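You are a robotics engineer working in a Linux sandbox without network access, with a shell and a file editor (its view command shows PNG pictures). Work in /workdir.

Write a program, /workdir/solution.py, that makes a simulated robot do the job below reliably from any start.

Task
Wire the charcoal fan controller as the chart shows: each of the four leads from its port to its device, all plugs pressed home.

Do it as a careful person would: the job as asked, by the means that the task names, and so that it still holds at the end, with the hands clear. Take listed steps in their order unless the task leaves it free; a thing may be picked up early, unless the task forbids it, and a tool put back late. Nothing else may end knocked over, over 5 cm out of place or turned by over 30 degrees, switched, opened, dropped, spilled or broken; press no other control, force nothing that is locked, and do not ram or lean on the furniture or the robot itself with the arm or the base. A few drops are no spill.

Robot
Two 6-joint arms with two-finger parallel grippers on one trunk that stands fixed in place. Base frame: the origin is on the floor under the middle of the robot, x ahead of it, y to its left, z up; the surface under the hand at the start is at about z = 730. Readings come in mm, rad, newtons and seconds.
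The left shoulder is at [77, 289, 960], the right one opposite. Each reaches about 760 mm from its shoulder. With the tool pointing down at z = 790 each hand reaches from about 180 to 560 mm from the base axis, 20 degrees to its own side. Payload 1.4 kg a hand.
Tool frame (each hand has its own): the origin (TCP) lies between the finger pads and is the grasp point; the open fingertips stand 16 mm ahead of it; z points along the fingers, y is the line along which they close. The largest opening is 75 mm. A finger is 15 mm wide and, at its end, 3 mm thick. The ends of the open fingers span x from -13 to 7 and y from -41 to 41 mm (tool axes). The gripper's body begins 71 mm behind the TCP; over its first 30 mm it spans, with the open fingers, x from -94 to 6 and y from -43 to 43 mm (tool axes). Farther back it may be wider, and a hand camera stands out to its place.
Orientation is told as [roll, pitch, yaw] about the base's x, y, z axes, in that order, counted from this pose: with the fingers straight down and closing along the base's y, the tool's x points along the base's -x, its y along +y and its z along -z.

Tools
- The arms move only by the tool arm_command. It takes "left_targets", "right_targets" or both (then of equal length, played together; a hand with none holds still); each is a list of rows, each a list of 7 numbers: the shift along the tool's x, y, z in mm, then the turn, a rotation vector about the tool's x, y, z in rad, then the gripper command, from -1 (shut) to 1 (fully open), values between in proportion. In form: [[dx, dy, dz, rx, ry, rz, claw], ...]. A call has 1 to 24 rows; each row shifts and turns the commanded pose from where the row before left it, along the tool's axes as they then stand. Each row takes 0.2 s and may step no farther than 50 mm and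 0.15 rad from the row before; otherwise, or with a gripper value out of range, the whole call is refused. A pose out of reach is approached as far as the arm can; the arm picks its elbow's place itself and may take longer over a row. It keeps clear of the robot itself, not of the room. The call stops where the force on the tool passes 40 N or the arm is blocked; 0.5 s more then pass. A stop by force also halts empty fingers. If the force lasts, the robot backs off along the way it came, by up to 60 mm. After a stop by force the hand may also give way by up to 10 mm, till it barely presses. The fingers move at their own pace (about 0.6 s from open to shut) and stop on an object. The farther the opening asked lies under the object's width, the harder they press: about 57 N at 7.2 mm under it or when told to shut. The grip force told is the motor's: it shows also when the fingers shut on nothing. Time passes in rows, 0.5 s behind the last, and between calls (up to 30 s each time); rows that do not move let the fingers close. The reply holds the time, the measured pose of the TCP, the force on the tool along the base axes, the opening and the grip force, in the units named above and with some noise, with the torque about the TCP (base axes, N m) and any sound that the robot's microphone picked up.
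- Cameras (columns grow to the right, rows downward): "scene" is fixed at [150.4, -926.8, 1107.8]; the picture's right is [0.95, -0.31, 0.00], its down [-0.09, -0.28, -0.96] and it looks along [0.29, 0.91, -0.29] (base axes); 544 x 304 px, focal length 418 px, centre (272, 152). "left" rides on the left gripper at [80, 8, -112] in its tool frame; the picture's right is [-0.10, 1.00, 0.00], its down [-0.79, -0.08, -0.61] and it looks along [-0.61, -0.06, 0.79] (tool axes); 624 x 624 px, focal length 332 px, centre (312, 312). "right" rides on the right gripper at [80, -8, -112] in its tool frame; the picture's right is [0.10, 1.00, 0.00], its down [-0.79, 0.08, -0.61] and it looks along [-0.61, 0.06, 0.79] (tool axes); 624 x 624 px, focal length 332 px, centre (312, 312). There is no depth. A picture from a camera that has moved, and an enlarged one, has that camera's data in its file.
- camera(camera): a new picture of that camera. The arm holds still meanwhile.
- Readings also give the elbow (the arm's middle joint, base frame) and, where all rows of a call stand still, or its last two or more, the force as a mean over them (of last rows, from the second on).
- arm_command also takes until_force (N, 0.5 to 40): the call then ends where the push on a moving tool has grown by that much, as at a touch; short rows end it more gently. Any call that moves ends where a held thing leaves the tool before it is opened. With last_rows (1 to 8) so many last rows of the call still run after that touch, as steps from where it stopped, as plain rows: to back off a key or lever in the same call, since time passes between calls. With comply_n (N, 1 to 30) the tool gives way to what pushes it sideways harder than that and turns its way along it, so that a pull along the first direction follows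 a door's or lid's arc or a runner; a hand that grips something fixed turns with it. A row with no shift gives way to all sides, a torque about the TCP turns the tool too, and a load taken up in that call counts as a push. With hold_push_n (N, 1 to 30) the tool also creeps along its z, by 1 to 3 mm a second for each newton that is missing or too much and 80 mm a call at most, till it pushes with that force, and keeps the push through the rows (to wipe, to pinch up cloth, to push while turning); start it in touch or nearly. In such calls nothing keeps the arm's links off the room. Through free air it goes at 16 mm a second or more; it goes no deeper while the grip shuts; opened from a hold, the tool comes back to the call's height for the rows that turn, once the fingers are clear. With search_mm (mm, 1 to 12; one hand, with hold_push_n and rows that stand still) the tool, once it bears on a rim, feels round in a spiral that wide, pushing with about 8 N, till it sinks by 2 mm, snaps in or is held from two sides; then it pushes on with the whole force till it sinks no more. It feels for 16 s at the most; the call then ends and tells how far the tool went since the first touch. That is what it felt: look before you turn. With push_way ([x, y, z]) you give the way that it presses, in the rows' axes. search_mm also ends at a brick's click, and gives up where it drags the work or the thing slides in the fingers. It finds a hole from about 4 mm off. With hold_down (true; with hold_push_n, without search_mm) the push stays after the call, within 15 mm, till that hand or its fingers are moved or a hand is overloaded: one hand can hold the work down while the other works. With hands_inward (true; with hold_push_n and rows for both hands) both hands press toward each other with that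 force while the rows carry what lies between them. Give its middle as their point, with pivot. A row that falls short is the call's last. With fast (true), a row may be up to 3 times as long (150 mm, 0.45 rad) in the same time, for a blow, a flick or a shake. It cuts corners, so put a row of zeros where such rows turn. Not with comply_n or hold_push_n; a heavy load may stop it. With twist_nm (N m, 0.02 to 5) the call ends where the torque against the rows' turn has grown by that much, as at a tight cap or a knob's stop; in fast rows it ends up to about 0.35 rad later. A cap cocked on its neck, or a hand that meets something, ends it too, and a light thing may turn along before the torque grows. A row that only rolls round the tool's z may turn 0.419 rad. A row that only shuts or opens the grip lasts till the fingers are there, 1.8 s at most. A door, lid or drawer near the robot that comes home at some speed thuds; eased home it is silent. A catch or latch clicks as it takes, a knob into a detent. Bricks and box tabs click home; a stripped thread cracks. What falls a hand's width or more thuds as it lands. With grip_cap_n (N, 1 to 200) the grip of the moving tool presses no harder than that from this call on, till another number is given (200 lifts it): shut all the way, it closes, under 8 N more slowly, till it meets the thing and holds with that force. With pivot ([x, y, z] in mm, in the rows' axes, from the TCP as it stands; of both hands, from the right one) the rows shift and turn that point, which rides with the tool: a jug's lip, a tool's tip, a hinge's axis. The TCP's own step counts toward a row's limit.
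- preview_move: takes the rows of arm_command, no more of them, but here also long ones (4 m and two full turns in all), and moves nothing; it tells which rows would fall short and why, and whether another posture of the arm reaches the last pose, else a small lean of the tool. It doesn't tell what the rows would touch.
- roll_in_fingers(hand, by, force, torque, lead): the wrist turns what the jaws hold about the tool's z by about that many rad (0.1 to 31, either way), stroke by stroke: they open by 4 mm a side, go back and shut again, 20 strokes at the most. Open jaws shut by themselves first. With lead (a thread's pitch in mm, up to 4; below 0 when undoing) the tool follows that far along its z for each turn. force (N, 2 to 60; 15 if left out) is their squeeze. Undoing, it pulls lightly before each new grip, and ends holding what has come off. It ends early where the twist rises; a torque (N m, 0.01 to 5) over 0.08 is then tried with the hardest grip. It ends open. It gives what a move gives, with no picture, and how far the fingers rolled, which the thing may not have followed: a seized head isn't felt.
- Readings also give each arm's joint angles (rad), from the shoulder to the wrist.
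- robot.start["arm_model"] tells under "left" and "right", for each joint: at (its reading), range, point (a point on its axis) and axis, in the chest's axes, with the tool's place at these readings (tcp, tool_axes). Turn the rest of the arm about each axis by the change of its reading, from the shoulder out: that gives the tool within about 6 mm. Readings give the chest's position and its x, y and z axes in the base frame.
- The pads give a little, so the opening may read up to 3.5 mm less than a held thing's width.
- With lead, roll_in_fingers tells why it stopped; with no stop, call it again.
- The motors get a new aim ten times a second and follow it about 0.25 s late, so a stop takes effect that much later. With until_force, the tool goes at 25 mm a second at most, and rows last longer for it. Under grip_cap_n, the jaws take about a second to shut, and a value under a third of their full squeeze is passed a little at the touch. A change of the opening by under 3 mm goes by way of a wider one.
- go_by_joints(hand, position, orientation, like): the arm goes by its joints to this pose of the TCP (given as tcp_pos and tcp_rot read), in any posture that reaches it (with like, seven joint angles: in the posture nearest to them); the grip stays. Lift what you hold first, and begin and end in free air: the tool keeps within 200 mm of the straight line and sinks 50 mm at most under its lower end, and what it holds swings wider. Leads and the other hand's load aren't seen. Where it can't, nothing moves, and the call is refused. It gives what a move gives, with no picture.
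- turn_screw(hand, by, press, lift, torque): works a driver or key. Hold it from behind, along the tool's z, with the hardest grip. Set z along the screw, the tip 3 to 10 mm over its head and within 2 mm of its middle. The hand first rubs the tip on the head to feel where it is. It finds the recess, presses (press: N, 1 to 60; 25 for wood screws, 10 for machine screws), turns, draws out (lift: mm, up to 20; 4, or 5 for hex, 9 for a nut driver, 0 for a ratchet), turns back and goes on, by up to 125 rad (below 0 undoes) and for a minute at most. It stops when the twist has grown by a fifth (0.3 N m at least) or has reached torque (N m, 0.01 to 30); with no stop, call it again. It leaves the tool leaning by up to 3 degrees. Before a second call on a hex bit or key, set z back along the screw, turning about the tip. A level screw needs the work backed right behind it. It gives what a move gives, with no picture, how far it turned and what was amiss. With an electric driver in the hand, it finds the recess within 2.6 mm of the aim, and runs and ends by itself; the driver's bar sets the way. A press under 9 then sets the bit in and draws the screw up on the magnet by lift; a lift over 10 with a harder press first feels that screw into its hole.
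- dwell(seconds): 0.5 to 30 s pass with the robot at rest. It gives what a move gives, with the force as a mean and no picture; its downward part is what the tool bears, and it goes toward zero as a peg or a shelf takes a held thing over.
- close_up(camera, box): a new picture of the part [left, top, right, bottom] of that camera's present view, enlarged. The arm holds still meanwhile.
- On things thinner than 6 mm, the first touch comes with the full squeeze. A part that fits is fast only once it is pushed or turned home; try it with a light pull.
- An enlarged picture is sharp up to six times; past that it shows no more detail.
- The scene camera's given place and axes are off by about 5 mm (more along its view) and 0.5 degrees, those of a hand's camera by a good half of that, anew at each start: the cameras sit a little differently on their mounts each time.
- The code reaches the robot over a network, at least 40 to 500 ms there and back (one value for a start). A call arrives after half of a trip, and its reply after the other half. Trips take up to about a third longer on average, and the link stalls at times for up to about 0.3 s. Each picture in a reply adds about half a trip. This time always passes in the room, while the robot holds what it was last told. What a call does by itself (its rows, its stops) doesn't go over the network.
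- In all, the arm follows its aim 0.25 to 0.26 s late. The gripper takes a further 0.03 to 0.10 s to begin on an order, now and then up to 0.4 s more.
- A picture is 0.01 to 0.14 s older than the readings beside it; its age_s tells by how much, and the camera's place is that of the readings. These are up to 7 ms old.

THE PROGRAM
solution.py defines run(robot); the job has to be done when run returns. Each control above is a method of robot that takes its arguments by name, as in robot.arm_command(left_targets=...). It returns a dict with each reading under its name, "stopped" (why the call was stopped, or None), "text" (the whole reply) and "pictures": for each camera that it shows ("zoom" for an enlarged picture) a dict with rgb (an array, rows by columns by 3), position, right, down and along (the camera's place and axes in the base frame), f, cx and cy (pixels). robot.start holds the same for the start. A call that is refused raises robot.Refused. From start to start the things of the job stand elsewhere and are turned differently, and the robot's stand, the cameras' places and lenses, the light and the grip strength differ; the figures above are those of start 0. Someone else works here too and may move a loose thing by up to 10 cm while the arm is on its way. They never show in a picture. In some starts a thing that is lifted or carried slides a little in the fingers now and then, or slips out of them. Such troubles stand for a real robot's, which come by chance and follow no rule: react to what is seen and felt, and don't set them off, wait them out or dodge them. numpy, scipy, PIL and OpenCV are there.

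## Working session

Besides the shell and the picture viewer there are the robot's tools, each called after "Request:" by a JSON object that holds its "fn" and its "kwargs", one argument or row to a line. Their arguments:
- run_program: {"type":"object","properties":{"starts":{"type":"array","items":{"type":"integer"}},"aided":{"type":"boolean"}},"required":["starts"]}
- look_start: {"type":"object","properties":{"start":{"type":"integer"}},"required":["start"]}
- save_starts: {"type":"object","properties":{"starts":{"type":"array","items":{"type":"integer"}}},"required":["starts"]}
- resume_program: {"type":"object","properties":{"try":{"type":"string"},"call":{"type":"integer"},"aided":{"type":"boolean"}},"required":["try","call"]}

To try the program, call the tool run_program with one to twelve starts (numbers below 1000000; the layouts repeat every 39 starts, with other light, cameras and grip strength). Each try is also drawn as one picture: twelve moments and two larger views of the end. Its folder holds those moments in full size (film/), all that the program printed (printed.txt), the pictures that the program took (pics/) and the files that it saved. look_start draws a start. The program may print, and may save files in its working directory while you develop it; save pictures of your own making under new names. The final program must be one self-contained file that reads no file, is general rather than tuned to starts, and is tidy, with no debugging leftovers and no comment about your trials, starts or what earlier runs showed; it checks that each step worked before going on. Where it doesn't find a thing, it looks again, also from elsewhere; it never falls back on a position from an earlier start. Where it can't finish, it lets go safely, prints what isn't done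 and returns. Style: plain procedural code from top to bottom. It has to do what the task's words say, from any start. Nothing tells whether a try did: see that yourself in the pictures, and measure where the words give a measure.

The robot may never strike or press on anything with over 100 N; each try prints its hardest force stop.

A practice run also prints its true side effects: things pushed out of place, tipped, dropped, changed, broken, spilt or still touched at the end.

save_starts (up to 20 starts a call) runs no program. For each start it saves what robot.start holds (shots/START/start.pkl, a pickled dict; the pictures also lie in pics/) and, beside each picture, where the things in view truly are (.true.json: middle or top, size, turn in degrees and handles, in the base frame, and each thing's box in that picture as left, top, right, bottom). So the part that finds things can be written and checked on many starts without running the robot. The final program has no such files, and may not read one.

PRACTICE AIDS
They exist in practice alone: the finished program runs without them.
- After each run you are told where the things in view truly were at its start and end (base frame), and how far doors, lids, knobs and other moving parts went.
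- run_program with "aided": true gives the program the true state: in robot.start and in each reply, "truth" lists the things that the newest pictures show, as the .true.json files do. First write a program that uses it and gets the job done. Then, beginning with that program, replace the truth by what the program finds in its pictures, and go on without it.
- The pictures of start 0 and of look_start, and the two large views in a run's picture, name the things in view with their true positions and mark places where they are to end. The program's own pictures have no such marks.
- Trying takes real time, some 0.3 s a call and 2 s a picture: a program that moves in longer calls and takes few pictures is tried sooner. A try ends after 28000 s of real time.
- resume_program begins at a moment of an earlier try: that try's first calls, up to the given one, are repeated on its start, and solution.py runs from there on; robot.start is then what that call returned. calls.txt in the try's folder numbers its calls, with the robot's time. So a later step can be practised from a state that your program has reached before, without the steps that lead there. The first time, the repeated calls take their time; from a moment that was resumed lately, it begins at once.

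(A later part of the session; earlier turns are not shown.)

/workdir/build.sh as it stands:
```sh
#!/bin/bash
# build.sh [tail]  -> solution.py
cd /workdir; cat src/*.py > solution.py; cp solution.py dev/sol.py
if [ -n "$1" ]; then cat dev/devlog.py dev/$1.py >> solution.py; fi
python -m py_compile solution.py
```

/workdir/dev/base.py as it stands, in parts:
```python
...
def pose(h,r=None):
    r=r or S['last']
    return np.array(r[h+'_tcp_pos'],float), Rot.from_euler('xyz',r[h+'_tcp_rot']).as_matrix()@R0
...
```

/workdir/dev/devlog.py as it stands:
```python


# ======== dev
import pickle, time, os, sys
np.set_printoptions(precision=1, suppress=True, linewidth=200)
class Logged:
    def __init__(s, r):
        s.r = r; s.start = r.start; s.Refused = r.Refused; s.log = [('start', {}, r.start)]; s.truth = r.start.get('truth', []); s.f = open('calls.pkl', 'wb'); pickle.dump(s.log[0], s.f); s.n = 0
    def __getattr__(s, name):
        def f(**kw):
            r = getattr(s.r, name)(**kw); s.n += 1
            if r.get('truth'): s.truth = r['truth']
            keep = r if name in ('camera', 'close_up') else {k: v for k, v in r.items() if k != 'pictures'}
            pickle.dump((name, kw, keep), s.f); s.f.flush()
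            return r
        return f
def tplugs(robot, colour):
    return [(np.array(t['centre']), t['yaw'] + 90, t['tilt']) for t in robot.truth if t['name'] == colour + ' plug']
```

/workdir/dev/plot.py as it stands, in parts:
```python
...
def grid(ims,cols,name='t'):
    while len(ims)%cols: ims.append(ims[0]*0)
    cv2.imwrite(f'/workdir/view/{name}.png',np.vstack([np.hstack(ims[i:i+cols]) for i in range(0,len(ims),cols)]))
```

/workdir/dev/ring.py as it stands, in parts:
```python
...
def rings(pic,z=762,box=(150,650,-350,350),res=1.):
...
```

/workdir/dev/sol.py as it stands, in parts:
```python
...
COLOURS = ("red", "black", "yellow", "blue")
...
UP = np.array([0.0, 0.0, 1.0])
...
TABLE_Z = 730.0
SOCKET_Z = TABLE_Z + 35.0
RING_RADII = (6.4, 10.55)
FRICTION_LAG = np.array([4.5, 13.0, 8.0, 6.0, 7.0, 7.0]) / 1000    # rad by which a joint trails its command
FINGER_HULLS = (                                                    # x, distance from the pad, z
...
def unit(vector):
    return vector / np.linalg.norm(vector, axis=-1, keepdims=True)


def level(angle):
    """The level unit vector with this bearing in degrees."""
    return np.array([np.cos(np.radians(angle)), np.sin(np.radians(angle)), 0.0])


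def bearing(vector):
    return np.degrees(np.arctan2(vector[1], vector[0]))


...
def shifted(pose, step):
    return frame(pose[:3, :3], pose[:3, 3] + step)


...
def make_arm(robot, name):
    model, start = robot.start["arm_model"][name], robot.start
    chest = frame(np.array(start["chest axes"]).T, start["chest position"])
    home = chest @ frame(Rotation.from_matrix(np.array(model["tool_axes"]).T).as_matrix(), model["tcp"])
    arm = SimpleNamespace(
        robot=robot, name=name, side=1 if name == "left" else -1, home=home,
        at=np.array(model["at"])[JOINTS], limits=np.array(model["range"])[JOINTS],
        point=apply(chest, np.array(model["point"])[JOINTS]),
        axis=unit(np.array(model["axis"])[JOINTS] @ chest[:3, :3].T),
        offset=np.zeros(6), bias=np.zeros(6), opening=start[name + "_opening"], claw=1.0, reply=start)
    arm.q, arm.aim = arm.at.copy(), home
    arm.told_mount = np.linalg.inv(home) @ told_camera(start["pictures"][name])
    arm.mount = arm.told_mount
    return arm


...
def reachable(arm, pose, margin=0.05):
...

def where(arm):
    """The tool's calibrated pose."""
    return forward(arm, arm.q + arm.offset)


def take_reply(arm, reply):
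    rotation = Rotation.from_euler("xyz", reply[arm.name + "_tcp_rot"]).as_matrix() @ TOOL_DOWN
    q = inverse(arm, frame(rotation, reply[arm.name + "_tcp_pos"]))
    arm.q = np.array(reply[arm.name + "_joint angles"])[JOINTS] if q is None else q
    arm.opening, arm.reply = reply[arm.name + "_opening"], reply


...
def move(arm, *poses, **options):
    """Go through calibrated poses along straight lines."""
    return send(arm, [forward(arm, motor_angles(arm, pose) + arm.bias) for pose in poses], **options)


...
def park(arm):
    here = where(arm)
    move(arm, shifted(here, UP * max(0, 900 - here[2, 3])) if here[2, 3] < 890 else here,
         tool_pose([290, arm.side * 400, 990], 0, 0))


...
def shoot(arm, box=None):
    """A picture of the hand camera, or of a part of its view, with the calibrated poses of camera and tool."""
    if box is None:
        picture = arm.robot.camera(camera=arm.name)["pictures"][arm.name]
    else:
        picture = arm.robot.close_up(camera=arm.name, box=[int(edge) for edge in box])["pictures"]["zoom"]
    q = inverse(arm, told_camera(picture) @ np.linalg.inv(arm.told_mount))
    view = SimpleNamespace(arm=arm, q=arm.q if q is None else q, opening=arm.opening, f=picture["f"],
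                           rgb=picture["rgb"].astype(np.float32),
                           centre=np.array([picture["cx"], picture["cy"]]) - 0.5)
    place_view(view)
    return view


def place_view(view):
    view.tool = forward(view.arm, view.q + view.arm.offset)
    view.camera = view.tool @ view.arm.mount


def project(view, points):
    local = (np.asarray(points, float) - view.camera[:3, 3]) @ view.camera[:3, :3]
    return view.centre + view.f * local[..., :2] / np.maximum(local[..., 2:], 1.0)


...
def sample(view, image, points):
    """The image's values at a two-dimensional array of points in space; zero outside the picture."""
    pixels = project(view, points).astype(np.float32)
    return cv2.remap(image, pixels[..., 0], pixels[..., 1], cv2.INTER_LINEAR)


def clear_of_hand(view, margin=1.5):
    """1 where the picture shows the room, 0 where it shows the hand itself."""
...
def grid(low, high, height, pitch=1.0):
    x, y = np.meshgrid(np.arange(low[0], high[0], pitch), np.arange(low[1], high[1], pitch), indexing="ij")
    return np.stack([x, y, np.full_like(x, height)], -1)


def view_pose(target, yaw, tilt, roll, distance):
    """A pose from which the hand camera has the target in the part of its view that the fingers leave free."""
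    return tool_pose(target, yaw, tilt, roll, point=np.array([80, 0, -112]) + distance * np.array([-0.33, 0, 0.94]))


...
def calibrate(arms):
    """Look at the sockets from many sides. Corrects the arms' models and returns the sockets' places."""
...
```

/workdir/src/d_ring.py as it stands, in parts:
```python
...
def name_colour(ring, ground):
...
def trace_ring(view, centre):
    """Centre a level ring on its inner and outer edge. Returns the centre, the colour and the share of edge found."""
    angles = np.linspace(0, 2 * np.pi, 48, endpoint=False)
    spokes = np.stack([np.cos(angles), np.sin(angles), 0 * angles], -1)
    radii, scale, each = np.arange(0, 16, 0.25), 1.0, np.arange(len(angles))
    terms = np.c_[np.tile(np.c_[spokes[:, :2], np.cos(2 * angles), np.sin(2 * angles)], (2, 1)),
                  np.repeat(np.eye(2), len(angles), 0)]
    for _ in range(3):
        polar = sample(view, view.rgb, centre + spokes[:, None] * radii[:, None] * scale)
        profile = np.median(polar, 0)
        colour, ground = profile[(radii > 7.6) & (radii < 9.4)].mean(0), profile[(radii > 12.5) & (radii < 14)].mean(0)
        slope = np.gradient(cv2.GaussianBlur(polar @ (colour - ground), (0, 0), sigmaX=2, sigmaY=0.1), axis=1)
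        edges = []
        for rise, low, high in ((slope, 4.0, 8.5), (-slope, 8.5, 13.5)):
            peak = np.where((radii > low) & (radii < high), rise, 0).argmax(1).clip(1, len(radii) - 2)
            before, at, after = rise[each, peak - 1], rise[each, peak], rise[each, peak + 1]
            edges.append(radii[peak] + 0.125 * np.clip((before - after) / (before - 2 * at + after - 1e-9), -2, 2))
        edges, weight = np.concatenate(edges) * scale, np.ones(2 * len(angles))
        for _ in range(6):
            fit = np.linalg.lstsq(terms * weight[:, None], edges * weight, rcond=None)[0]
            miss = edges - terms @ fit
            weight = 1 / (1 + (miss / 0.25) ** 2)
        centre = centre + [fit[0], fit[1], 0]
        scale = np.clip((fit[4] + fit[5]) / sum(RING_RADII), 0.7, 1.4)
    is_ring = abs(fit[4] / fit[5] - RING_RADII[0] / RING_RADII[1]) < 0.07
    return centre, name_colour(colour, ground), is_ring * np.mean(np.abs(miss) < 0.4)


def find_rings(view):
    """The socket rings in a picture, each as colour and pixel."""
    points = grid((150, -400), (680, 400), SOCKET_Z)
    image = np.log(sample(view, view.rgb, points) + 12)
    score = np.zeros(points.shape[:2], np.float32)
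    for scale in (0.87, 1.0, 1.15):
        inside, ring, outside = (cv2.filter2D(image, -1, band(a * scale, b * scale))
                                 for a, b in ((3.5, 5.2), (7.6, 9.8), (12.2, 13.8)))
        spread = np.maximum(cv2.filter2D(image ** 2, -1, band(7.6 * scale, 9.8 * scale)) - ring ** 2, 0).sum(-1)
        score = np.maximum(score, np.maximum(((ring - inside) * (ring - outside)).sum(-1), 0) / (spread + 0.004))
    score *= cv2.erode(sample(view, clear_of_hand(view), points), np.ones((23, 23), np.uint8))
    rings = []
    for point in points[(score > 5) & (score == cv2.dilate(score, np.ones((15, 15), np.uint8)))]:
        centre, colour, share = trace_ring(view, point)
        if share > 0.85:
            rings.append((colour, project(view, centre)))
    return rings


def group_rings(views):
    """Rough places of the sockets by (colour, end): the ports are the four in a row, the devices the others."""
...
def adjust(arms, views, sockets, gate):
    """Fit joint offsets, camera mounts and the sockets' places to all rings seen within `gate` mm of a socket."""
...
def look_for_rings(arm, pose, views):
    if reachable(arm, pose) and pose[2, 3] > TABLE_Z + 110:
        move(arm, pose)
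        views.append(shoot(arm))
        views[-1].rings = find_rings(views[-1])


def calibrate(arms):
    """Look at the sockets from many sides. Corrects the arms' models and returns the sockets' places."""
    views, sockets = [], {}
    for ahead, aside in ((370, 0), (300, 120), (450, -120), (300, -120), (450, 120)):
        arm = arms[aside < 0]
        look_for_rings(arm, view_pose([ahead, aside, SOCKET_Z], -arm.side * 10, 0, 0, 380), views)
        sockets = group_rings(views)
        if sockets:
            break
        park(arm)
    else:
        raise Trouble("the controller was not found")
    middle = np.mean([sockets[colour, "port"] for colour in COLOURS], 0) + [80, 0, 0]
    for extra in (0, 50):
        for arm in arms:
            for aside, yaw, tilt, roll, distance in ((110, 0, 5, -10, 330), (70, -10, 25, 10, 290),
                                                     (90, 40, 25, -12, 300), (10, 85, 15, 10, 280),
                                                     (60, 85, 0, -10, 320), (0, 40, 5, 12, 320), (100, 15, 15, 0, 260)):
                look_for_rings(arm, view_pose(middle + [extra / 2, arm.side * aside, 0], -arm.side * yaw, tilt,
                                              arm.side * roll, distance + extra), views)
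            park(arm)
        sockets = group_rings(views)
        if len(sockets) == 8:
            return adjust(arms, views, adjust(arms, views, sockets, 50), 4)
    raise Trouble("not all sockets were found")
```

```bash
cd /workdir/dev && cat > rep.py <<'E'
import pickle,numpy as np,cv2,sys,os
from sol import *
np.set_printoptions(precision=1,suppress=True,linewidth=200)
def load(run):
    L=[]; f=open(f'/workdir/runs/{run}/calls.pkl','rb')
    while True:
        try: L.append(pickle.load(f))
        except Exception: return L
class Replay:
    def __init__(s,run): s.L=load(run); s.start=s.L[0][2]; s.i=0; s.Refused=RuntimeError; s.truth=s.start.get('truth',[])
    def __getattr__(s,name):
        def f(**kw):
            s.i+=1; n,k,r=s.L[s.i]; assert n==name,(n,name,s.i)
            if r.get('truth'): s.truth=r['truth']
            return r
        return f
def sheet(ims,cols,size,name='t',labels=None):
    out=[]
    for k,im in enumerate(ims):
        im=np.clip(im,0,255).astype(np.uint8)
        if im.ndim==2: im=np.dstack([im]*3)
        s=size/max(im.shape[:2]); im=cv2.resize(im[:,:,::-1],None,fx=s,fy=s,interpolation=cv2.INTER_AREA if s<1 else cv2.INTER_CUBIC)
        cv2.putText(im,str(labels[k] if labels else k),(4,16),0,.55,(255,0,255),1); out.append(im)
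    H=max(i.shape[0] for i in out);W=max(i.shape[1] for i in out)
    out=[cv2.copyMakeBorder(i,0,H-i.shape[0],0,W-i.shape[1],0) for i in out]
    while len(out)%cols: out.append(out[0]*0)
    cv2.imwrite(f'/workdir/view/{name}.png',np.vstack([np.hstack(out[i:i+cols]) for i in range(0,len(out),cols)]))
def pics(run): return [(i,list(r['pictures'].values())[0]['rgb']) for i,(n,k,r) in enumerate(load(run)) if n in('camera','close_up')]
E
python - <<'E'
from rep import *
import sol
r=Replay('017_start12'); arms=[make_arm(r,n) for n in('left','right')]
o=sol.trace_ring
def t(v,c):
    x=o(v,c); print('  ',x[0],x[1],round(x[2],2)); return x
sol.trace_ring=t
for a in arms: park(a)
try: calibrate(arms)
except Trouble as e: print(e)
P=pics('017_start12'); sheet([p[1][:440] for p in P],3,600)
E
```

```text
   [379.6  32.8 765. ] red 0.95
   [390.  76. 765.] black 0.0
   [399.2  23.1 765. ] yellow 0.0
   [400.2  41.7 765. ] yellow 0.0
   [422.6 -10.  765. ] yellow 0.27
   [424.2  20.5 765. ] yellow 0.29
   [434.6  24.6 765. ] yellow 0.35
   [465.2 141.3 765. ] black 0.0
   [523.7  24.5 765. ] blue 0.89
   [532.2 138.8 765. ] black 0.89
   [550.4  81.3 765. ] black 0.0
   [385.5 -94.2 765. ] blue 0.95
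   [386.  -54.1 765. ] yellow 0.93
   [386.5 -14.2 765. ] black 0.97
   [ 393.4 -133.2  765. ] black 0.0
   [405.8 -50.6 765. ] yellow 0.0
   [431.   17.5 765. ] yellow 0.26
   [444.4  16.6 765. ] yellow 0.29
   [ 512.3 -136.2  765. ] black 0.0
   [ 523.5 -107.7  765. ] red 0.85
   [530.9  17.5 765. ] blue 0.81
   [ 551.4 -101.9  765. ] yellow 0.36
   [553.5 -45.7 765. ] yellow 0.0
the controller was not found
```

View /workdir/view/t.png

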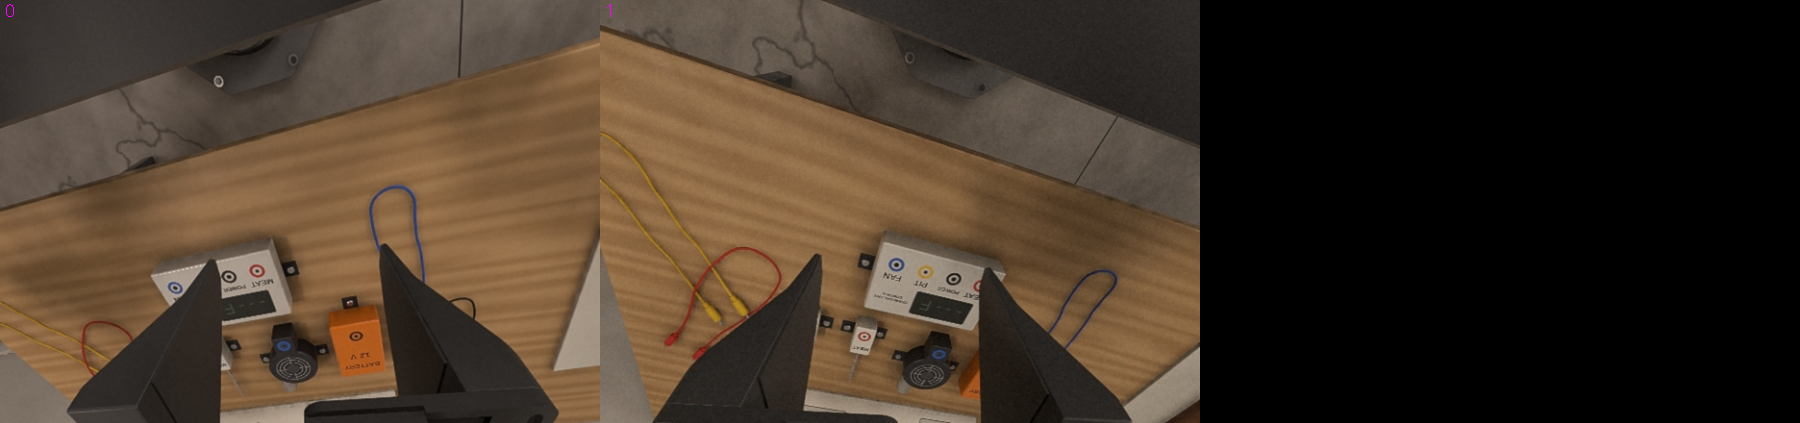

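```bash
cd /workdir/dev && python - <<'E'
from rep import *
ims=[]
for run in ('017_start25','017_start0','017_start1'):
    P=pics(run); print(len(P)); ims+=[p[1] for p in P[15:]]
sheet(ims[:20],5,380)
E
```

```text
19
16
17
```

View /workdir/view/t.png

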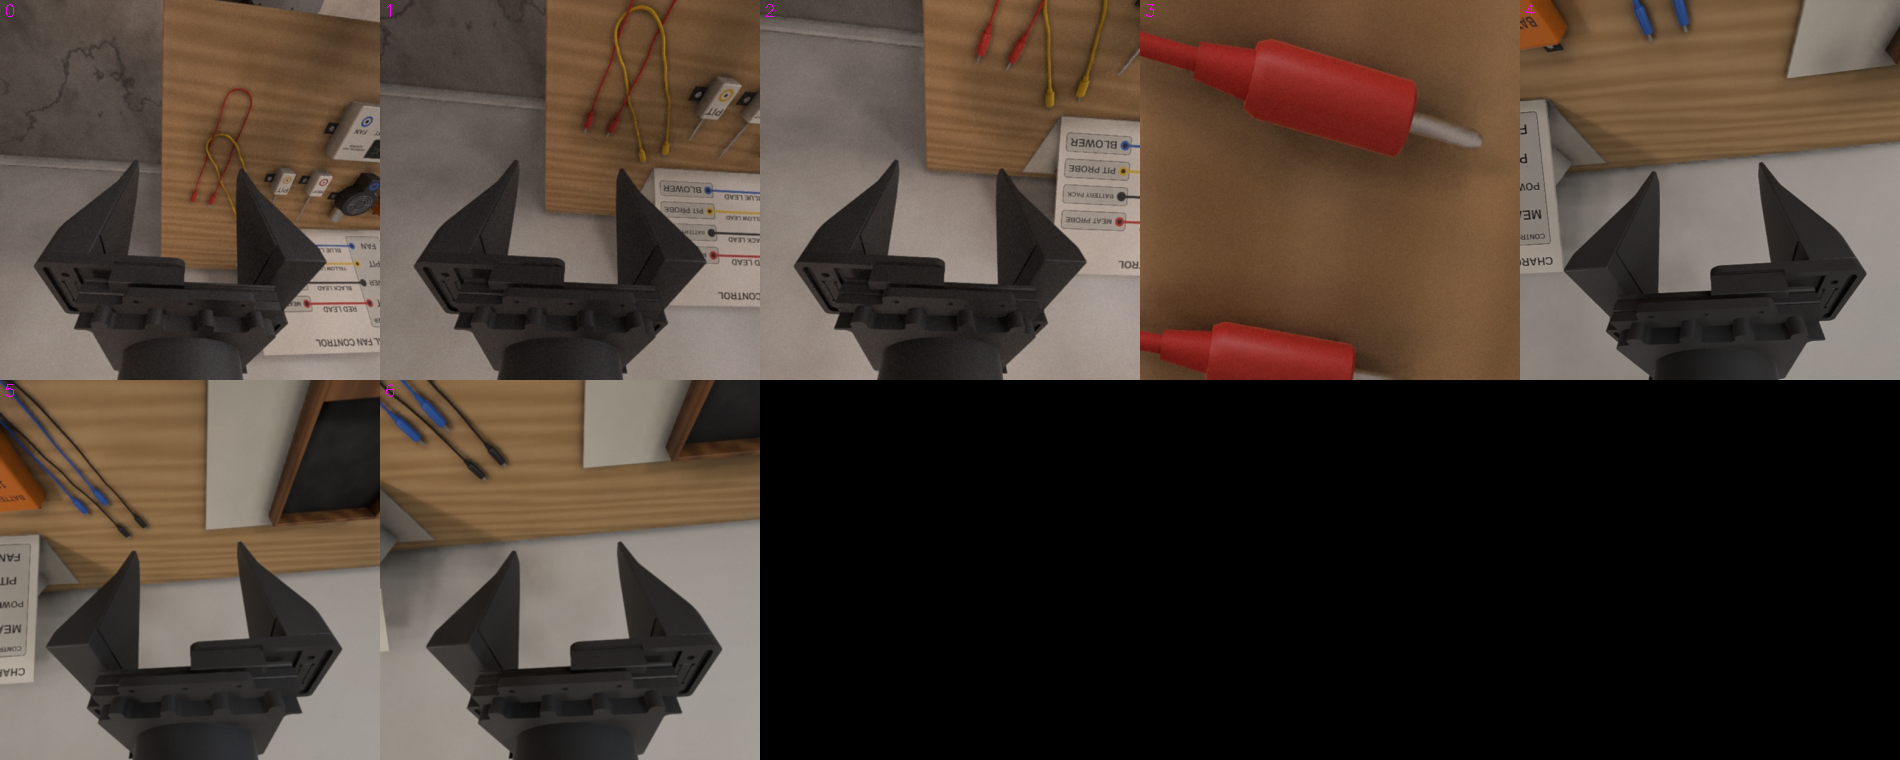

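```bash
cd /workdir/dev && export OMP_NUM_THREADS=1 && python - <<'E'
from rep import *
import sol
r=Replay('017_start25'); arms=[make_arm(r,n) for n in('left','right')]
V=[]; o=sol.shoot
def sh(a,box=None): v=o(a,box); V.append(v); return v
sol.shoot=sh
for a in arms: park(a)
S=calibrate(arms)
P=np.array([S[c,'port'] for c in COLOURS]); m=P.mean(0); ey=unit(P[0]-P[3]); ex=np.cross(ey,UP)
g=grid((-60,-220),(300,220),0,.4); pts=m+g[...,:1]*ex+g[...,1:2]*ey
st=np.array([np.where(sample(v,clear_of_hand(v),pts)[...,None]>.9,sample(v,v.rgb,pts),np.nan) for v in V[1:]])
im=np.nan_to_num(np.nanmedian(st,0)).astype(np.uint8).copy()
for x in range(-60,300,20): cv2.line(im,(0,int((x+60)/.4)),(30,int((x+60)/.4)),(0,255,0)); cv2.putText(im,str(x),(32,int((x+60)/.4)+4),0,.4,(0,255,0))
for y in range(-220,220,20): cv2.line(im,(int((y+220)/.4),0),(int((y+220)/.4),30),(0,255,0)); cv2.putText(im,str(y),(int((y+220)/.4)-12,42),0,.4,(0,255,0))
row=im[int((60+70)/.4)-3:int((60+70)/.4)+3].mean(0)[:,2]; k=np.nonzero(row>110)[0]; print('y',k[0]*.4-220,k[-1]*.4-220)
col=im[50:500,int((220-78)/.4)][:,2]; k=np.nonzero(col>110)[0]; print('x',k[0]*.4-40,k[-1]*.4-40)
# plug zoom
n,k,rr=[l for l in r.L if l[0]=='close_up'][-1]; a=arms[1]; a.robot=SimpleNamespace(close_up=lambda **k:rr); v=o(a,(0,0,1,1))
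T=[t for t in rr['truth'] if t['name']=='red plug'][0]; print(T)
c=np.array(T['centre']); e=level(T['yaw']+90); g=grid((-14,-45),(14,40),0,.08); z=P[0,2]-32+6.2
c[2]=z; pts=c+g[...,1:2]*e+g[...,:1]*np.cross(UP,e); im2=sample(v,v.rgb,pts).astype(np.uint8).copy(); print(v.camera[:3,3]-c)
for x in range(-45,40,5): cv2.line(im2,(int((x+45)/.08),0),(int((x+45)/.08),350),(0,255,0)); cv2.putText(im2,str(x),(int((x+45)/.08),12),0,.4,(0,255,0))
for y in range(-12,14,2): cv2.line(im2,(0,int((y+14)/.08)),(1100,int((y+14)/.08)),(0,160,0)); cv2.putText(im2,str(y),(0,int((y+14)/.08)),0,.4,(0,255,0))
cv2.imwrite('../view/t.png',np.vstack([im,cv2.copyMakeBorder(im2,0,0,0,im.shape[1]-im2.shape[1],0)])[:,:,::-1])
E
```

```text
y -82.0 84.40000000000003
x -26.0 129.20000000000002
{'name': 'red plug', 'centre': [568.0, -250.0, 736.0], 'size': [12.0, 12.0, 50.0], 'yaw': -101.0, 'tilt': 89, 'foot_top_z': [729.0, 744.0]}
[-17.8  18.6 175.5]
```

View /workdir/view/t.png

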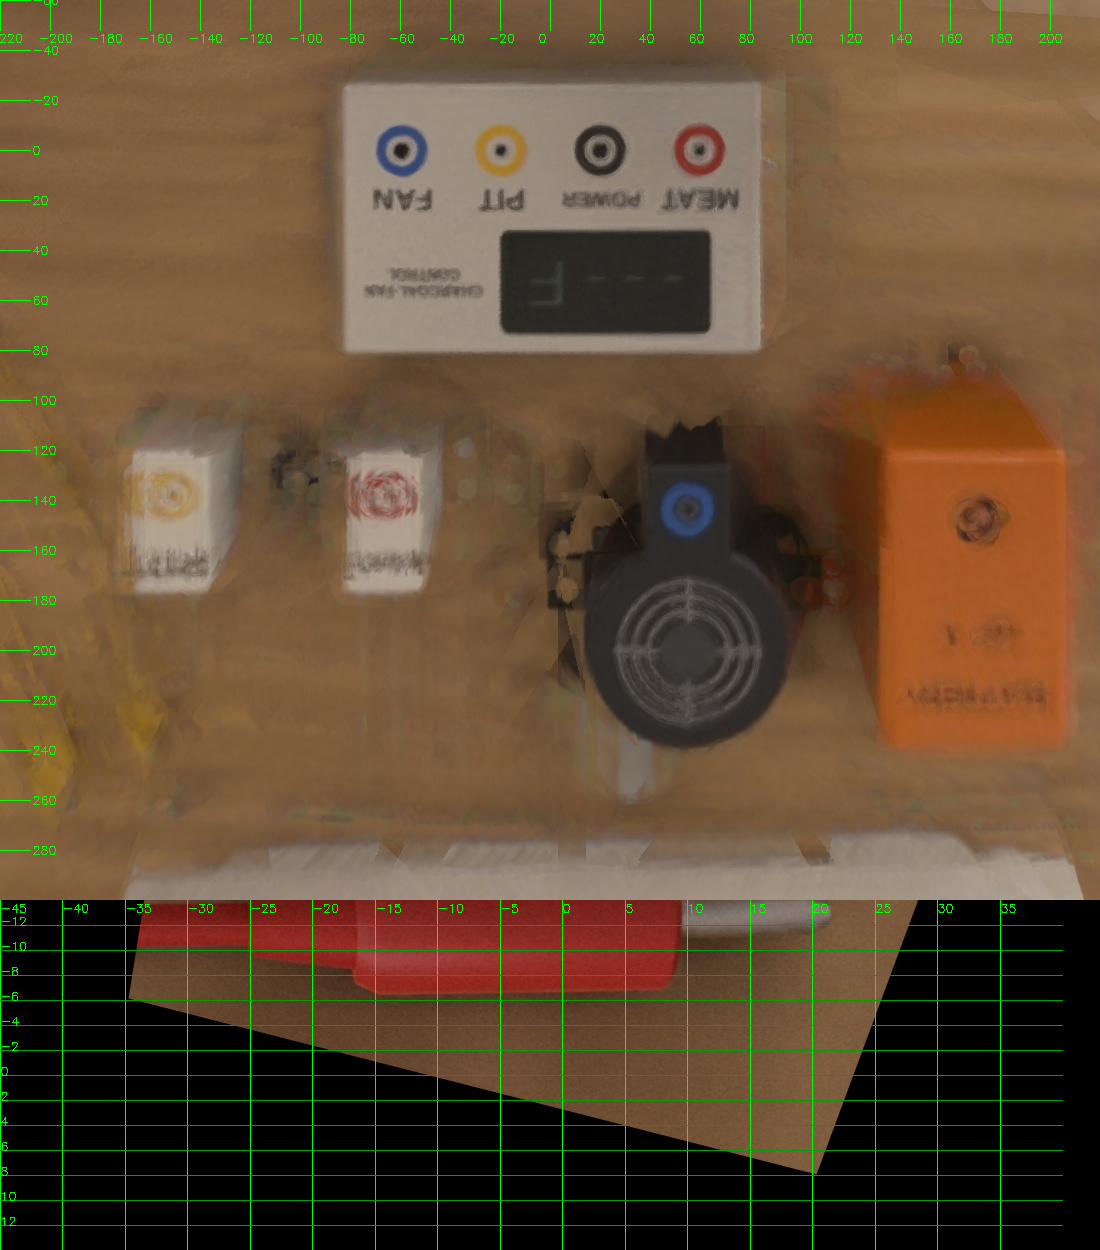

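```bash
cd /workdir/src && python - <<'E'
s=open('d_ring.py').read()
s=s.replace('''Returns the centre, the colour and the share of edge found."""''','''Returns centre, colour, ground colour and share of edge found."""''')
s=s.replace("return centre, name_colour(colour, ground), is_ring","return centre, colour, ground, is_ring")
s=s.replace('''        centre, colour, share = trace_ring(view, point)
        if share > 0.85:
            rings.append((colour, project(view, centre)))''','''        centre, colour, ground, share = trace_ring(view, point)
        if share > 0.8:
            rings.append((name_colour(colour, ground), project(view, centre)))
            view.arm.whites.append(ground)''')
old=s[s.index("    for ahead, aside in ((370"):s.index("        sockets = group_rings(views)\n        if sockets")]
s=s.replace(old,'''    for ahead, aside in ((400, 30), (400, -30), (470, 110), (470, -110), (330, 110), (330, -110)):
        arm = arms[aside < 0]
        look_for_rings(arm, view_pose([ahead, aside, SOCKET_Z], -arm.side * 15, 12, 0, 340), views)
''')
s=s.replace('''            break
        park(arm)
    else:''','''            break
        park(arm)
    else:''')
s=s.replace('''    if reachable(arm, pose) and pose[2, 3] > TABLE_Z + 110:
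        move(arm, pose)
        views.append(shoot(arm))
        views[-1].rings = find_rings(views[-1])
''','''    pose = drawn_in(arm, pose)
    if pose is not None and pose[2, 3] > TABLE_Z + 110:
        move(arm, pose)
        views.append(shoot(arm))
        views[-1].rings = find_rings(views[-1])
''')
s=s.replace('''    for extra in (0, 50):
        for arm in arms:''','''    for extra in (0, 50):
        for arm in sorted(arms, key=lambda other: other is not views[-1].arm):''')
open('d_ring.py','w').write(s)
s=open('b_kin.py').read()
s=s.replace("bias=np.zeros(6), opening","bias=np.zeros(6), whites=[], opening")
s=s.replace('''def where(arm):''','''def drawn_in(arm, pose, most=90):
    """The pose, drawn toward the shoulder as little as is needed to reach it, or None."""
    inward = unit((arm.point[0] - pose[:3, 3]) * [1, 1, 0])
    return next((shifted(pose, inward * step) for step in range(0, most + 1, 15)
                 if reachable(arm, shifted(pose, inward * step))), None)


def where(arm):''')
open('b_kin.py','w').write(s)
s=open('a_head.py').read()
s=s.replace("FRICTION_LAG =",'''PLUG_RADIUS = 6.2
BODY_LENGTH = dict(red=26.0, yellow=26.0, black=24.0, blue=24.0)
PIN_LENGTH = dict(red=14.0, yellow=14.0, black=12.0, blue=12.0)
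FRICTION_LAG =''')
open('a_head.py','w').write(s)
E
cat > e_plug.py <<'E'


# ---------------------------------------------------------------- seeing plugs and cables

def colour_map(view, colour):
    """How much each pixel looks like a lead of this colour, from 0 to 1."""
    rgb = (cv2.GaussianBlur(view.rgb, (0, 0), 0.6 if view.f < 600 else 1.2) + 2) / np.median(view.arm.whites, 0)
    red, green, blue = np.moveaxis(rgb / rgb.sum(-1, keepdims=True), -1, 0)
    if colour == "red":
        likeness = np.minimum(0.33 - green, red - 0.40) / 0.13
    elif colour == "yellow":
        likeness = np.minimum((green - blue - 0.13) / 0.15, (green - 0.335) / 0.04)
    elif colour == "blue":
        likeness = (blue - red) / 0.25
    else:
        likeness = np.minimum((0.58 - rgb[..., 0]) / 0.28, (0.15 - np.abs(red - blue)) / 0.09)
    return np.clip(likeness, 0, 1).astype(np.float32)


def outline(eye, colour, rear, axis):
    """Points on the silhouettes of plugs, and the outward normals there. `rear` is the middle of the body's back."""
    length = BODY_LENGTH[colour]
    rear, axis = rear[..., None, :], axis[..., None, :]
    sight = unit(rear + axis * length / 2 - eye)
    across = unit(np.cross(axis, sight))
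    onward = np.cross(sight, across)
    facing = (axis * sight).sum(-1, keepdims=True)
    rim = np.cross(across, axis) * np.sign((np.cross(across, axis) * onward).sum(-1, keepdims=True))
    points, normals = [], []
    for sign in (1, -1):
        for stations, radii in ((np.linspace(2.5, length - 1, 12), np.full(12, PLUG_RADIUS)),
                                (np.linspace(-9.5, -5, 4), np.linspace(2.6, 3.1, 4))):
            points.append(rear + axis * stations[:, None] + sign * across * radii[:, None])
            normals.append(sign * across + 0 * points[-1])
        for station, radius, way, angles in ((length, PLUG_RADIUS - 0.2, 1, np.radians([20, 32, 44, 55, 65, 80])),
                                             (0.0, 5.0, -1, np.radians([22, 35]))):
            cos, sin = np.cos(angles)[:, None], np.sin(angles)[:, None]
            points.append(rear + axis * station + radius * (sign * across * cos + way * rim * sin))
            normals.append(unit(sign * across * cos * np.abs(facing) + way * onward * sin))
    return np.concatenate(points, -2), np.concatenate(normals, -2)


def outline_scores(view, likeness, clear, colour, rears, axes, reach):
    """For each proposed plug, how well its silhouette parts the colour from the rest, up to 1."""
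    scores = []
    for first in range(0, len(rears), 8000):
        points, normals = outline(view.camera[:3, 3], colour, rears[first:first + 8000], axes[first:first + 8000])
        inner, outer = points - normals * reach, points + normals * reach
        weight = sample(view, clear, inner) * sample(view, clear, outer)
        step = sample(view, likeness, inner) - sample(view, likeness, outer)
        scores.append((step * weight).sum(1) / np.maximum(weight.sum(1), 0.7 * weight.shape[1]))
    return np.concatenate(scores)


def find_plugs(view, colour, table, low=(120, -650), high=(900, 650)):
    """Plugs of a colour that lie on the table, each as score, rear and axis."""
    likeness, clear = colour_map(view, colour), clear_of_hand(view)
    points = grid(low, high, table + PLUG_RADIUS, 1.5)
    depth = 1.5 * cv2.distanceTransform((sample(view, likeness * clear, points) > 0.5).astype(np.uint8), cv2.DIST_L2, 5)
    widest = cv2.dilate(depth, np.ones((5, 5), np.uint8))
    middles = points[(depth > 4.4) & (depth > widest - 1.6) & (cv2.dilate(depth, np.ones((13, 13), np.uint8)) < 13)]
    if not len(middles):
        return []
    axes = np.tile([level(angle) for angle in range(0, 360, 8)], (len(middles), 1))
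    rears = np.repeat(middles, 45, 0) - axes * BODY_LENGTH[colour] / 2
    scores, plugs = outline_scores(view, likeness, clear, colour, rears, axes, 1.9), []
    while scores.max() > 0.35:
        best = scores.argmax()
        plugs.append(SimpleNamespace(colour=colour, score=scores[best], rear=rears[best], axis=axes[best]))
        scores[np.repeat(np.linalg.norm(middles - middles[best // 45], axis=1) < 11, 45)] = 0
    return plugs
E
../build.sh x1; cd ../dev; cat > t4.py <<'E'
from rep import *
import sol,time
def views_of(run):
    L=load(run); r=SimpleNamespace(start=L[0][2]); arms={n:make_arm(r,n) for n in('left','right')}; V=[]
    for i,(n,k,rr) in enumerate(L[1:],1):
        if n in('camera','close_up'):
            a=arms[k['camera']]; a.robot=SimpleNamespace(camera=lambda **k:rr,close_up=lambda **k:rr)
            v=shoot(a,k.get('box')); v.call=i; v.truth=rr.get('truth',[]); v.box=k.get('box'); V.append(v)
        elif 'left_tcp_pos' in rr:
            for a in arms.values(): take_reply(a,rr)
    return list(arms.values()),V
def calib(run,n):
    arms,V=views_of(run)
    for v in V[:n]: v.rings=find_rings(v)
    S=group_rings(V[:n]); S=adjust(arms,V[:n],adjust(arms,V[:n],S,50),4)
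    for v in V: place_view(v)
    return arms,V,S
def draw(v,im,p,col=(0,255,0)):
    pts,nn=outline(v.camera[:3,3],p.colour,p.rear,p.axis)
    for u in project(v,pts): cv2.circle(im,tuple(np.round(u).astype(int)),0 if v.f<600 else 1,col,-1)
if __name__=='__main__':
  ims=[]
  for run,n in (('017_start25',12),('017_start1',14),('017_start0',13)):
    arms,V,S=calib(run,n); table=S['red','port'][2]-32
    for v in V[n:]:
        if v.box: continue
        im=v.rgb.astype(np.uint8).copy(); t=time.time(); M=[]
        for c in COLOURS:
            M.append(colour_map(v,c))
            for p in find_plugs(v,c,table):
                draw(v,im,p); print(run,v.call,c,round(float(p.score),2),p.rear,round(bearing(p.axis)))
        m=np.dstack([M[0]+M[2]+M[1],M[2]+M[1],M[3]+M[1]])*255
        ims.append(np.vstack([im[:350],m[:350]]))
    print(time.time()-t)
  sheet(ims[:12],4,520)
E
OMP_NUM_THREADS=1 python t4.py
```

```text
017_start25 31 black 0.57 [548.7  67.5 739.4] 168
017_start25 31 black 0.52 [473.3 109.9 739.4] -56
017_start25 31 black 0.47 [194.8 247.1 739.4] 96
017_start25 31 black 0.46 [523.3  83.6 739.4] 96
017_start25 31 black 0.46 [406.2  31.5 739.4] 168
017_start25 31 black 0.44 [525.9  90.8 739.4] -80
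017_start25 31 black 0.43 [397.6  30.8 739.4] 8
017_start25 31 black 0.42 [193.4 198.6 739.4] -104
017_start25 31 black 0.41 [566.  460.3 739.4] -16
017_start25 31 black 0.41 [418.3  53.4 739.4] -96
017_start25 31 black 0.38 [178.  163.1 739.4] 48
017_start25 31 yellow 0.67 [ 583.6 -124.3  739.4] 24
017_start25 31 yellow 0.66 [ 606.1 -166.3  739.4] 24
017_start25 31 yellow 0.37 [ 594.1 -172.3  739.4] 24
017_start25 31 yellow 0.35 [ 571.  -127.1  739.4] 16
017_start25 31 blue 0.91 [610.5 343.  739.4] 0
017_start25 31 blue 0.87 [609.  389.5 739.4] 0
017_start25 31 blue 0.52 [597.  389.5 739.4] 0
017_start25 31 blue 0.51 [598.5 343.  739.4] 0
017_start25 31 blue 0.4 [646.5 342.2 739.4] 176
017_start25 31 blue 0.39 [645.  391.8 739.4] -176
017_start25 33 black 0.72 [574.6 460.2 739.4] -8
017_start25 33 black 0.63 [579.1 506.7 739.4] -8
017_start25 33 black 0.59 [480.8 105.4 739.4] -72
017_start25 33 black 0.57 [587.3 127.9 739.4] -56
017_start25 33 black 0.53 [526.3  77.7 739.4] -40
017_start25 33 black 0.5 [559.5 165.2 739.4] 176
017_start25 33 black 0.5 [578.5 135.9 739.4] -48
017_start25 33 black 0.44 [594.7 118.3 739.4] -64
017_start25 33 black 0.44 [521.3  90.4 739.4] -56
017_start25 33 black 0.43 [382.3 182.4 739.4] -96
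017_start25 33 black 0.43 [557.3  59.9 739.4] 160
017_start25 33 black 0.38 [528.  103.6 739.4] -112
017_start25 33 black 0.37 [565.8 140.9 739.4] -32
017_start25 33 black 0.36 [495.   73.1 739.4] 120
017_start25 33 yellow 0.43 [832.4 -92.6 739.4] -96
017_start25 33 yellow 0.37 [ 850.5 -128.1  739.4] 144
017_start25 33 blue 0.95 [619.5 343.  739.4] 0
017_start25 33 blue 0.95 [619.5 389.5 739.4] 0
017_start25 33 blue 0.59 [607.5 389.5 739.4] 0
017_start25 33 blue 0.56 [607.5 343.  739.4] 0
017_start25 33 blue 0.51 [734.8 -26.1 739.4] -96
017_start25 33 blue 0.43 [655.5 343.8 739.4] -176
017_start25 33 blue 0.41 [655.5 388.7 739.4] 176
017_start25 33 blue 0.38 [737.6 119.5 739.4] 88
017_start25 33 blue 0.37 [753.1 -57.1 739.4] 152
017_start25 33 blue 0.36 [736.3 -14.1 739.4] -96
017_start25 35 black 0.85 [577.6 460.2 739.4] -8
017_start25 35 black 0.82 [582.1 508.2 739.4] -8
017_start25 35 black 0.61 [590.2 122.8 739.4] -64
017_start25 35 black 0.54 [561.  165.2 739.4] 176
017_start25 35 black 0.51 [599.6  83.5 739.4] 88
017_start25 35 black 0.43 [565.6 461.7 739.4] -8
017_start25 35 black 0.43 [581.3 132.4 739.4] -56
017_start25 35 black 0.42 [570.1 509.7 739.4] -8
017_start25 35 black 0.38 [589.5 458.5 739.4] 0
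017_start25 35 yellow 0.45 [839.   80.1 739.4] 72
017_start25 35 yellow 0.42 [ 832.6 -112.4  739.4] -104
017_start25 35 blue 0.99 [624.  343.  739.4] 0
017_start25 35 blue 0.96 [622.5 391.  739.4] 0
017_start25 35 blue 0.61 [612.  343.  739.4] 0
017_start25 35 blue 0.57 [610.5 391.  739.4] 0
017_start25 35 blue 0.46 [740.4 125.7 739.4] 80
017_start25 35 blue 0.42 [736.3 -30.6 739.4] -96
017_start25 35 blue 0.42 [658.5 391.8 739.4] -176
017_start25 35 blue 0.42 [636.1 344.7 739.4] -8
017_start25 35 blue 0.37 [739.1  70.  739.4] -88
017_start25 35 blue 0.36 [739.1  85.  739.4] -88
017_start25 35 blue 0.36 [739.1  98.5 739.4] -88
017_start25 35 blue 0.36 [737.8  -1.9 739.4] 96
017_start25 35 blue 0.36 [737.8  11.6 739.4] 96
017_start25 35 blue 0.36 [737.6   1.  739.4] -88
017_start25 35 blue 0.35 [737.8  57.9 739.4] -96
017_start25 35 blue 0.35 [739.1 110.5 739.4] -88
017_start25 38 red 0.61 [ 525.6 -309.2  739.4] -8
017_start25 38 red 0.57 [ 531.6 -262.7  739.4] -8
017_start25 38 black 0.62 [395.7  63.  739.4] 168
017_start25 38 black 0.46 [561.8  88.6 739.4] 56
017_start25 38 black 0.43 [529.1  55.8 739.4] -136
017_start25 38 black 0.41 [406.4  68.9 739.4] 104
017_start25 38 black 0.41 [461.9 116.1 739.4] -104
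017_start25 38 black 0.41 [462.9 107.7 739.4] 80
017_start25 38 black 0.4 [575.9 120.6 739.4] -104
017_start25 38 blue 0.4 [479.3 144.4 739.4] -56
017_start25 38 blue 0.39 [715.4 207.  739.4] -128
017_start25 38 blue 0.36 [703.1 175.  739.4] 88
017_start25 40 red 0.79 [ 536.1 -310.7  739.4] -8
017_start25 40 red 0.72 [ 542.5 -262.4  739.4] -16
017_start25 40 red 0.42 [ 524.1 -309.2  739.4] -8
017_start25 40 red 0.37 [ 530.1 -261.2  739.4] -8
017_start25 40 black 0.47 [482.8 -36.6 739.4] -96
017_start25 40 black 0.37 [ 499.5 -128.7  739.4] -176
017_start25 40 yellow 0.77 [ 584.5 -149.6  739.4] 16
017_start25 40 yellow 0.64 [ 606.1 -193.3  739.4] 24
017_start25 40 yellow 0.5 [ 572.5 -154.1  739.4] 16
017_start25 40 yellow 0.47 [ 594.1 -199.3  739.4] 24
017_start25 40 yellow 0.36 [ 619.  -135.4  739.4] -152
017_start25 40 blue 0.45 [716.6  38.5 739.4] -88
017_start25 40 blue 0.37 [704.5   5.6 739.4] 48
017_start25 42 red 0.87 [ 539.1 -310.7  739.4] -8
017_start25 42 red 0.83 [ 547.  -263.9  739.4] -16
017_start25 42 red 0.46 [ 560.5 -269.1  739.4] 152
017_start25 42 red 0.44 [ 527.1 -309.2  739.4] -8
017_start25 42 red 0.37 [ 551.  -314.   739.4] 0
017_start25 42 black 0.44 [864.9 -70.8 739.4] 80
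017_start25 42 yellow 0.89 [ 587.5 -151.1  739.4] 16
017_start25 42 yellow 0.72 [ 610.6 -193.3  739.4] 24
017_start25 42 yellow 0.52 [ 577.  -155.6  739.4] 16
017_start25 42 yellow 0.5 [ 600.1 -199.3  739.4] 24
017_start25 42 yellow 0.41 [ 622.  -136.9  739.4] -152
017_start25 42 yellow 0.37 [ 622.  -188.9  739.4] 32
017_start25 42 blue 0.47 [718.1  43.  739.4] -88
017_start25 42 blue 0.4 [706.    8.6 739.4] 48
0.36100077629089355
017_start1 35 black 0.7 [619.8 228.6 736.6] 32
017_start1 35 black 0.64 [598.  273.6 736.6] 24
017_start1 35 black 0.5 [542.3 -19.6 736.6] 160
017_start1 35 black 0.49 [533.8 -13.8 736.6] -40
017_start1 35 black 0.47 [545.3 -22.1 736.6] -56
017_start1 35 black 0.44 [526.5 -11.7 736.6] -176
017_start1 35 black 0.43 [479.2 -54.2 736.6] -64
017_start1 35 black 0.4 [317.7 618.  736.6] 168
017_start1 35 black 0.37 [557.8 -54.4 736.6] 96
017_start1 35 black 0.36 [308.  632.8 736.6] -16
017_start1 35 blue 0.44 [ 689.6 -110.8  736.6] 136
017_start1 35 blue 0.41 [446.  -45.2 736.6] -16
017_start1 35 blue 0.36 [475.4 -65.5 736.6] 128
017_start1 37 black 0.85 [607.  273.6 736.6] 24
017_start1 37 black 0.83 [629.5 231.6 736.6] 24
017_start1 37 black 0.39 [641.7 234.5 736.6] -168
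017_start1 37 black 0.37 [639.1 288.6 736.6] -152
017_start1 37 black 0.37 [619.2 276.5 736.6] -168
017_start1 37 blue 0.92 [558.5 174.7 736.6] 16
017_start1 37 blue 0.9 [545.  218.2 736.6] 16
017_start1 37 blue 0.55 [533.  215.2 736.6] 16
017_start1 37 blue 0.54 [570.  175.8 736.6] -176
017_start1 39 black 0.9 [628.  233.1 736.6] 24
017_start1 39 black 0.9 [607.  275.1 736.6] 24
017_start1 39 black 0.49 [640.2 236.  736.6] -168
017_start1 39 black 0.49 [617.7 278.  736.6] -168
017_start1 39 blue 0.95 [543.5 219.7 736.6] 16
017_start1 39 blue 0.94 [557.  174.7 736.6] 16
017_start1 39 blue 0.55 [533.  215.2 736.6] 16
017_start1 39 blue 0.47 [567.  175.8 736.6] -176
0.3901834487915039
017_start0 33 black 0.61 [457.  376.4 736.7] -24
017_start0 33 black 0.59 [476.5 418.4 736.7] -24
017_start0 33 black 0.52 [417.9  23.3 736.7] -80
017_start0 33 black 0.52 [456.8   4.9 736.7] -56
017_start0 33 black 0.5 [514.   48.9 736.7] -48
017_start0 33 black 0.48 [524.2  40.3 736.7] -64
017_start0 33 black 0.47 [484.6 -19.6 736.7] 152
017_start0 33 black 0.44 [502.8  53.9 736.7] -32
017_start0 33 black 0.43 [511.  -15.4 736.7] 48
017_start0 33 black 0.41 [489.1  53.7 736.7] -8
017_start0 33 black 0.41 [468.1 370.4 736.7] 152
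017_start0 33 black 0.39 [529.1   5.5 736.7] 88
017_start0 33 black 0.39 [461.9  -4.6 736.7] 104
017_start0 33 black 0.37 [487.6 413.9 736.7] 152
017_start0 33 black 0.37 [498.  -20.8 736.7] 176
017_start0 33 black 0.37 [356.9 -41.4 736.7] -104
017_start0 33 yellow 0.74 [ 501.6 -156.8  736.7] 8
017_start0 33 yellow 0.41 [ 514.  -150.4  736.7] -152
017_start0 33 blue 0.88 [499.6 327.8 736.7] 8
017_start0 33 blue 0.85 [502.6 281.3 736.7] 8
017_start0 33 blue 0.54 [ 658.4 -271.   736.7] 128
017_start0 33 blue 0.53 [487.6 326.3 736.7] 8
017_start0 33 blue 0.53 [490.6 279.8 736.7] 8
017_start0 33 blue 0.46 [ 647.8 -237.6  736.7] -96
017_start0 33 blue 0.43 [655.3 -90.4 736.7] 96
017_start0 33 blue 0.39 [538.5 283.8 736.7] -176
017_start0 33 blue 0.37 [535.5 330.3 736.7] -176
017_start0 35 black 0.84 [461.5 376.4 736.7] -24
017_start0 35 black 0.83 [482.5 418.4 736.7] -24
017_start0 35 black 0.55 [ 857.3 -280.4  736.7] 72
017_start0 35 black 0.55 [ 861.7 -259.6  736.7] 144
017_start0 35 black 0.54 [527.3  36.4 736.7] -72
017_start0 35 black 0.51 [517.5 642.2 736.7] 176
017_start0 35 black 0.48 [533.6   1.  736.7] 88
017_start0 35 black 0.42 [378.1 158.7 736.7] -8
017_start0 35 black 0.41 [569.5 642.6 736.7] 24
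017_start0 35 black 0.39 [471.7 370.4 736.7] 144
017_start0 35 black 0.38 [487.2  43.5 736.7] 168
017_start0 35 black 0.38 [500.   44.2 736.7] 16
017_start0 35 black 0.37 [470.5 424.4 736.7] -24
017_start0 35 black 0.36 [532.1  27.2 736.7] 136
017_start0 35 yellow 0.46 [ 730.7 -139.7  736.7] -56
017_start0 35 yellow 0.44 [ 759.  -168.6  736.7] 144
017_start0 35 blue 0.94 [510.1 279.8 736.7] 8
017_start0 35 blue 0.92 [507.1 326.3 736.7] 8
017_start0 35 blue 0.57 [668.9 -94.  736.7] 128
017_start0 35 blue 0.53 [495.1 324.8 736.7] 8
017_start0 35 blue 0.51 [498.1 278.3 736.7] 8
017_start0 35 blue 0.42 [522.1 283.2 736.7] -8
017_start0 35 blue 0.4 [519.1 329.7 736.7] -8
017_start0 35 blue 0.38 [ 659.4 -108.3  736.7] 80
017_start0 35 blue 0.37 [ 659.6 -111.5  736.7] -88
017_start0 37 blue 0.99 [510.1 326.3 736.7] 8
017_start0 37 blue 0.96 [513.  281.5 736.7] 0
017_start0 37 blue 0.63 [525.  280.7 736.7] 176
0.2876007556915283
```

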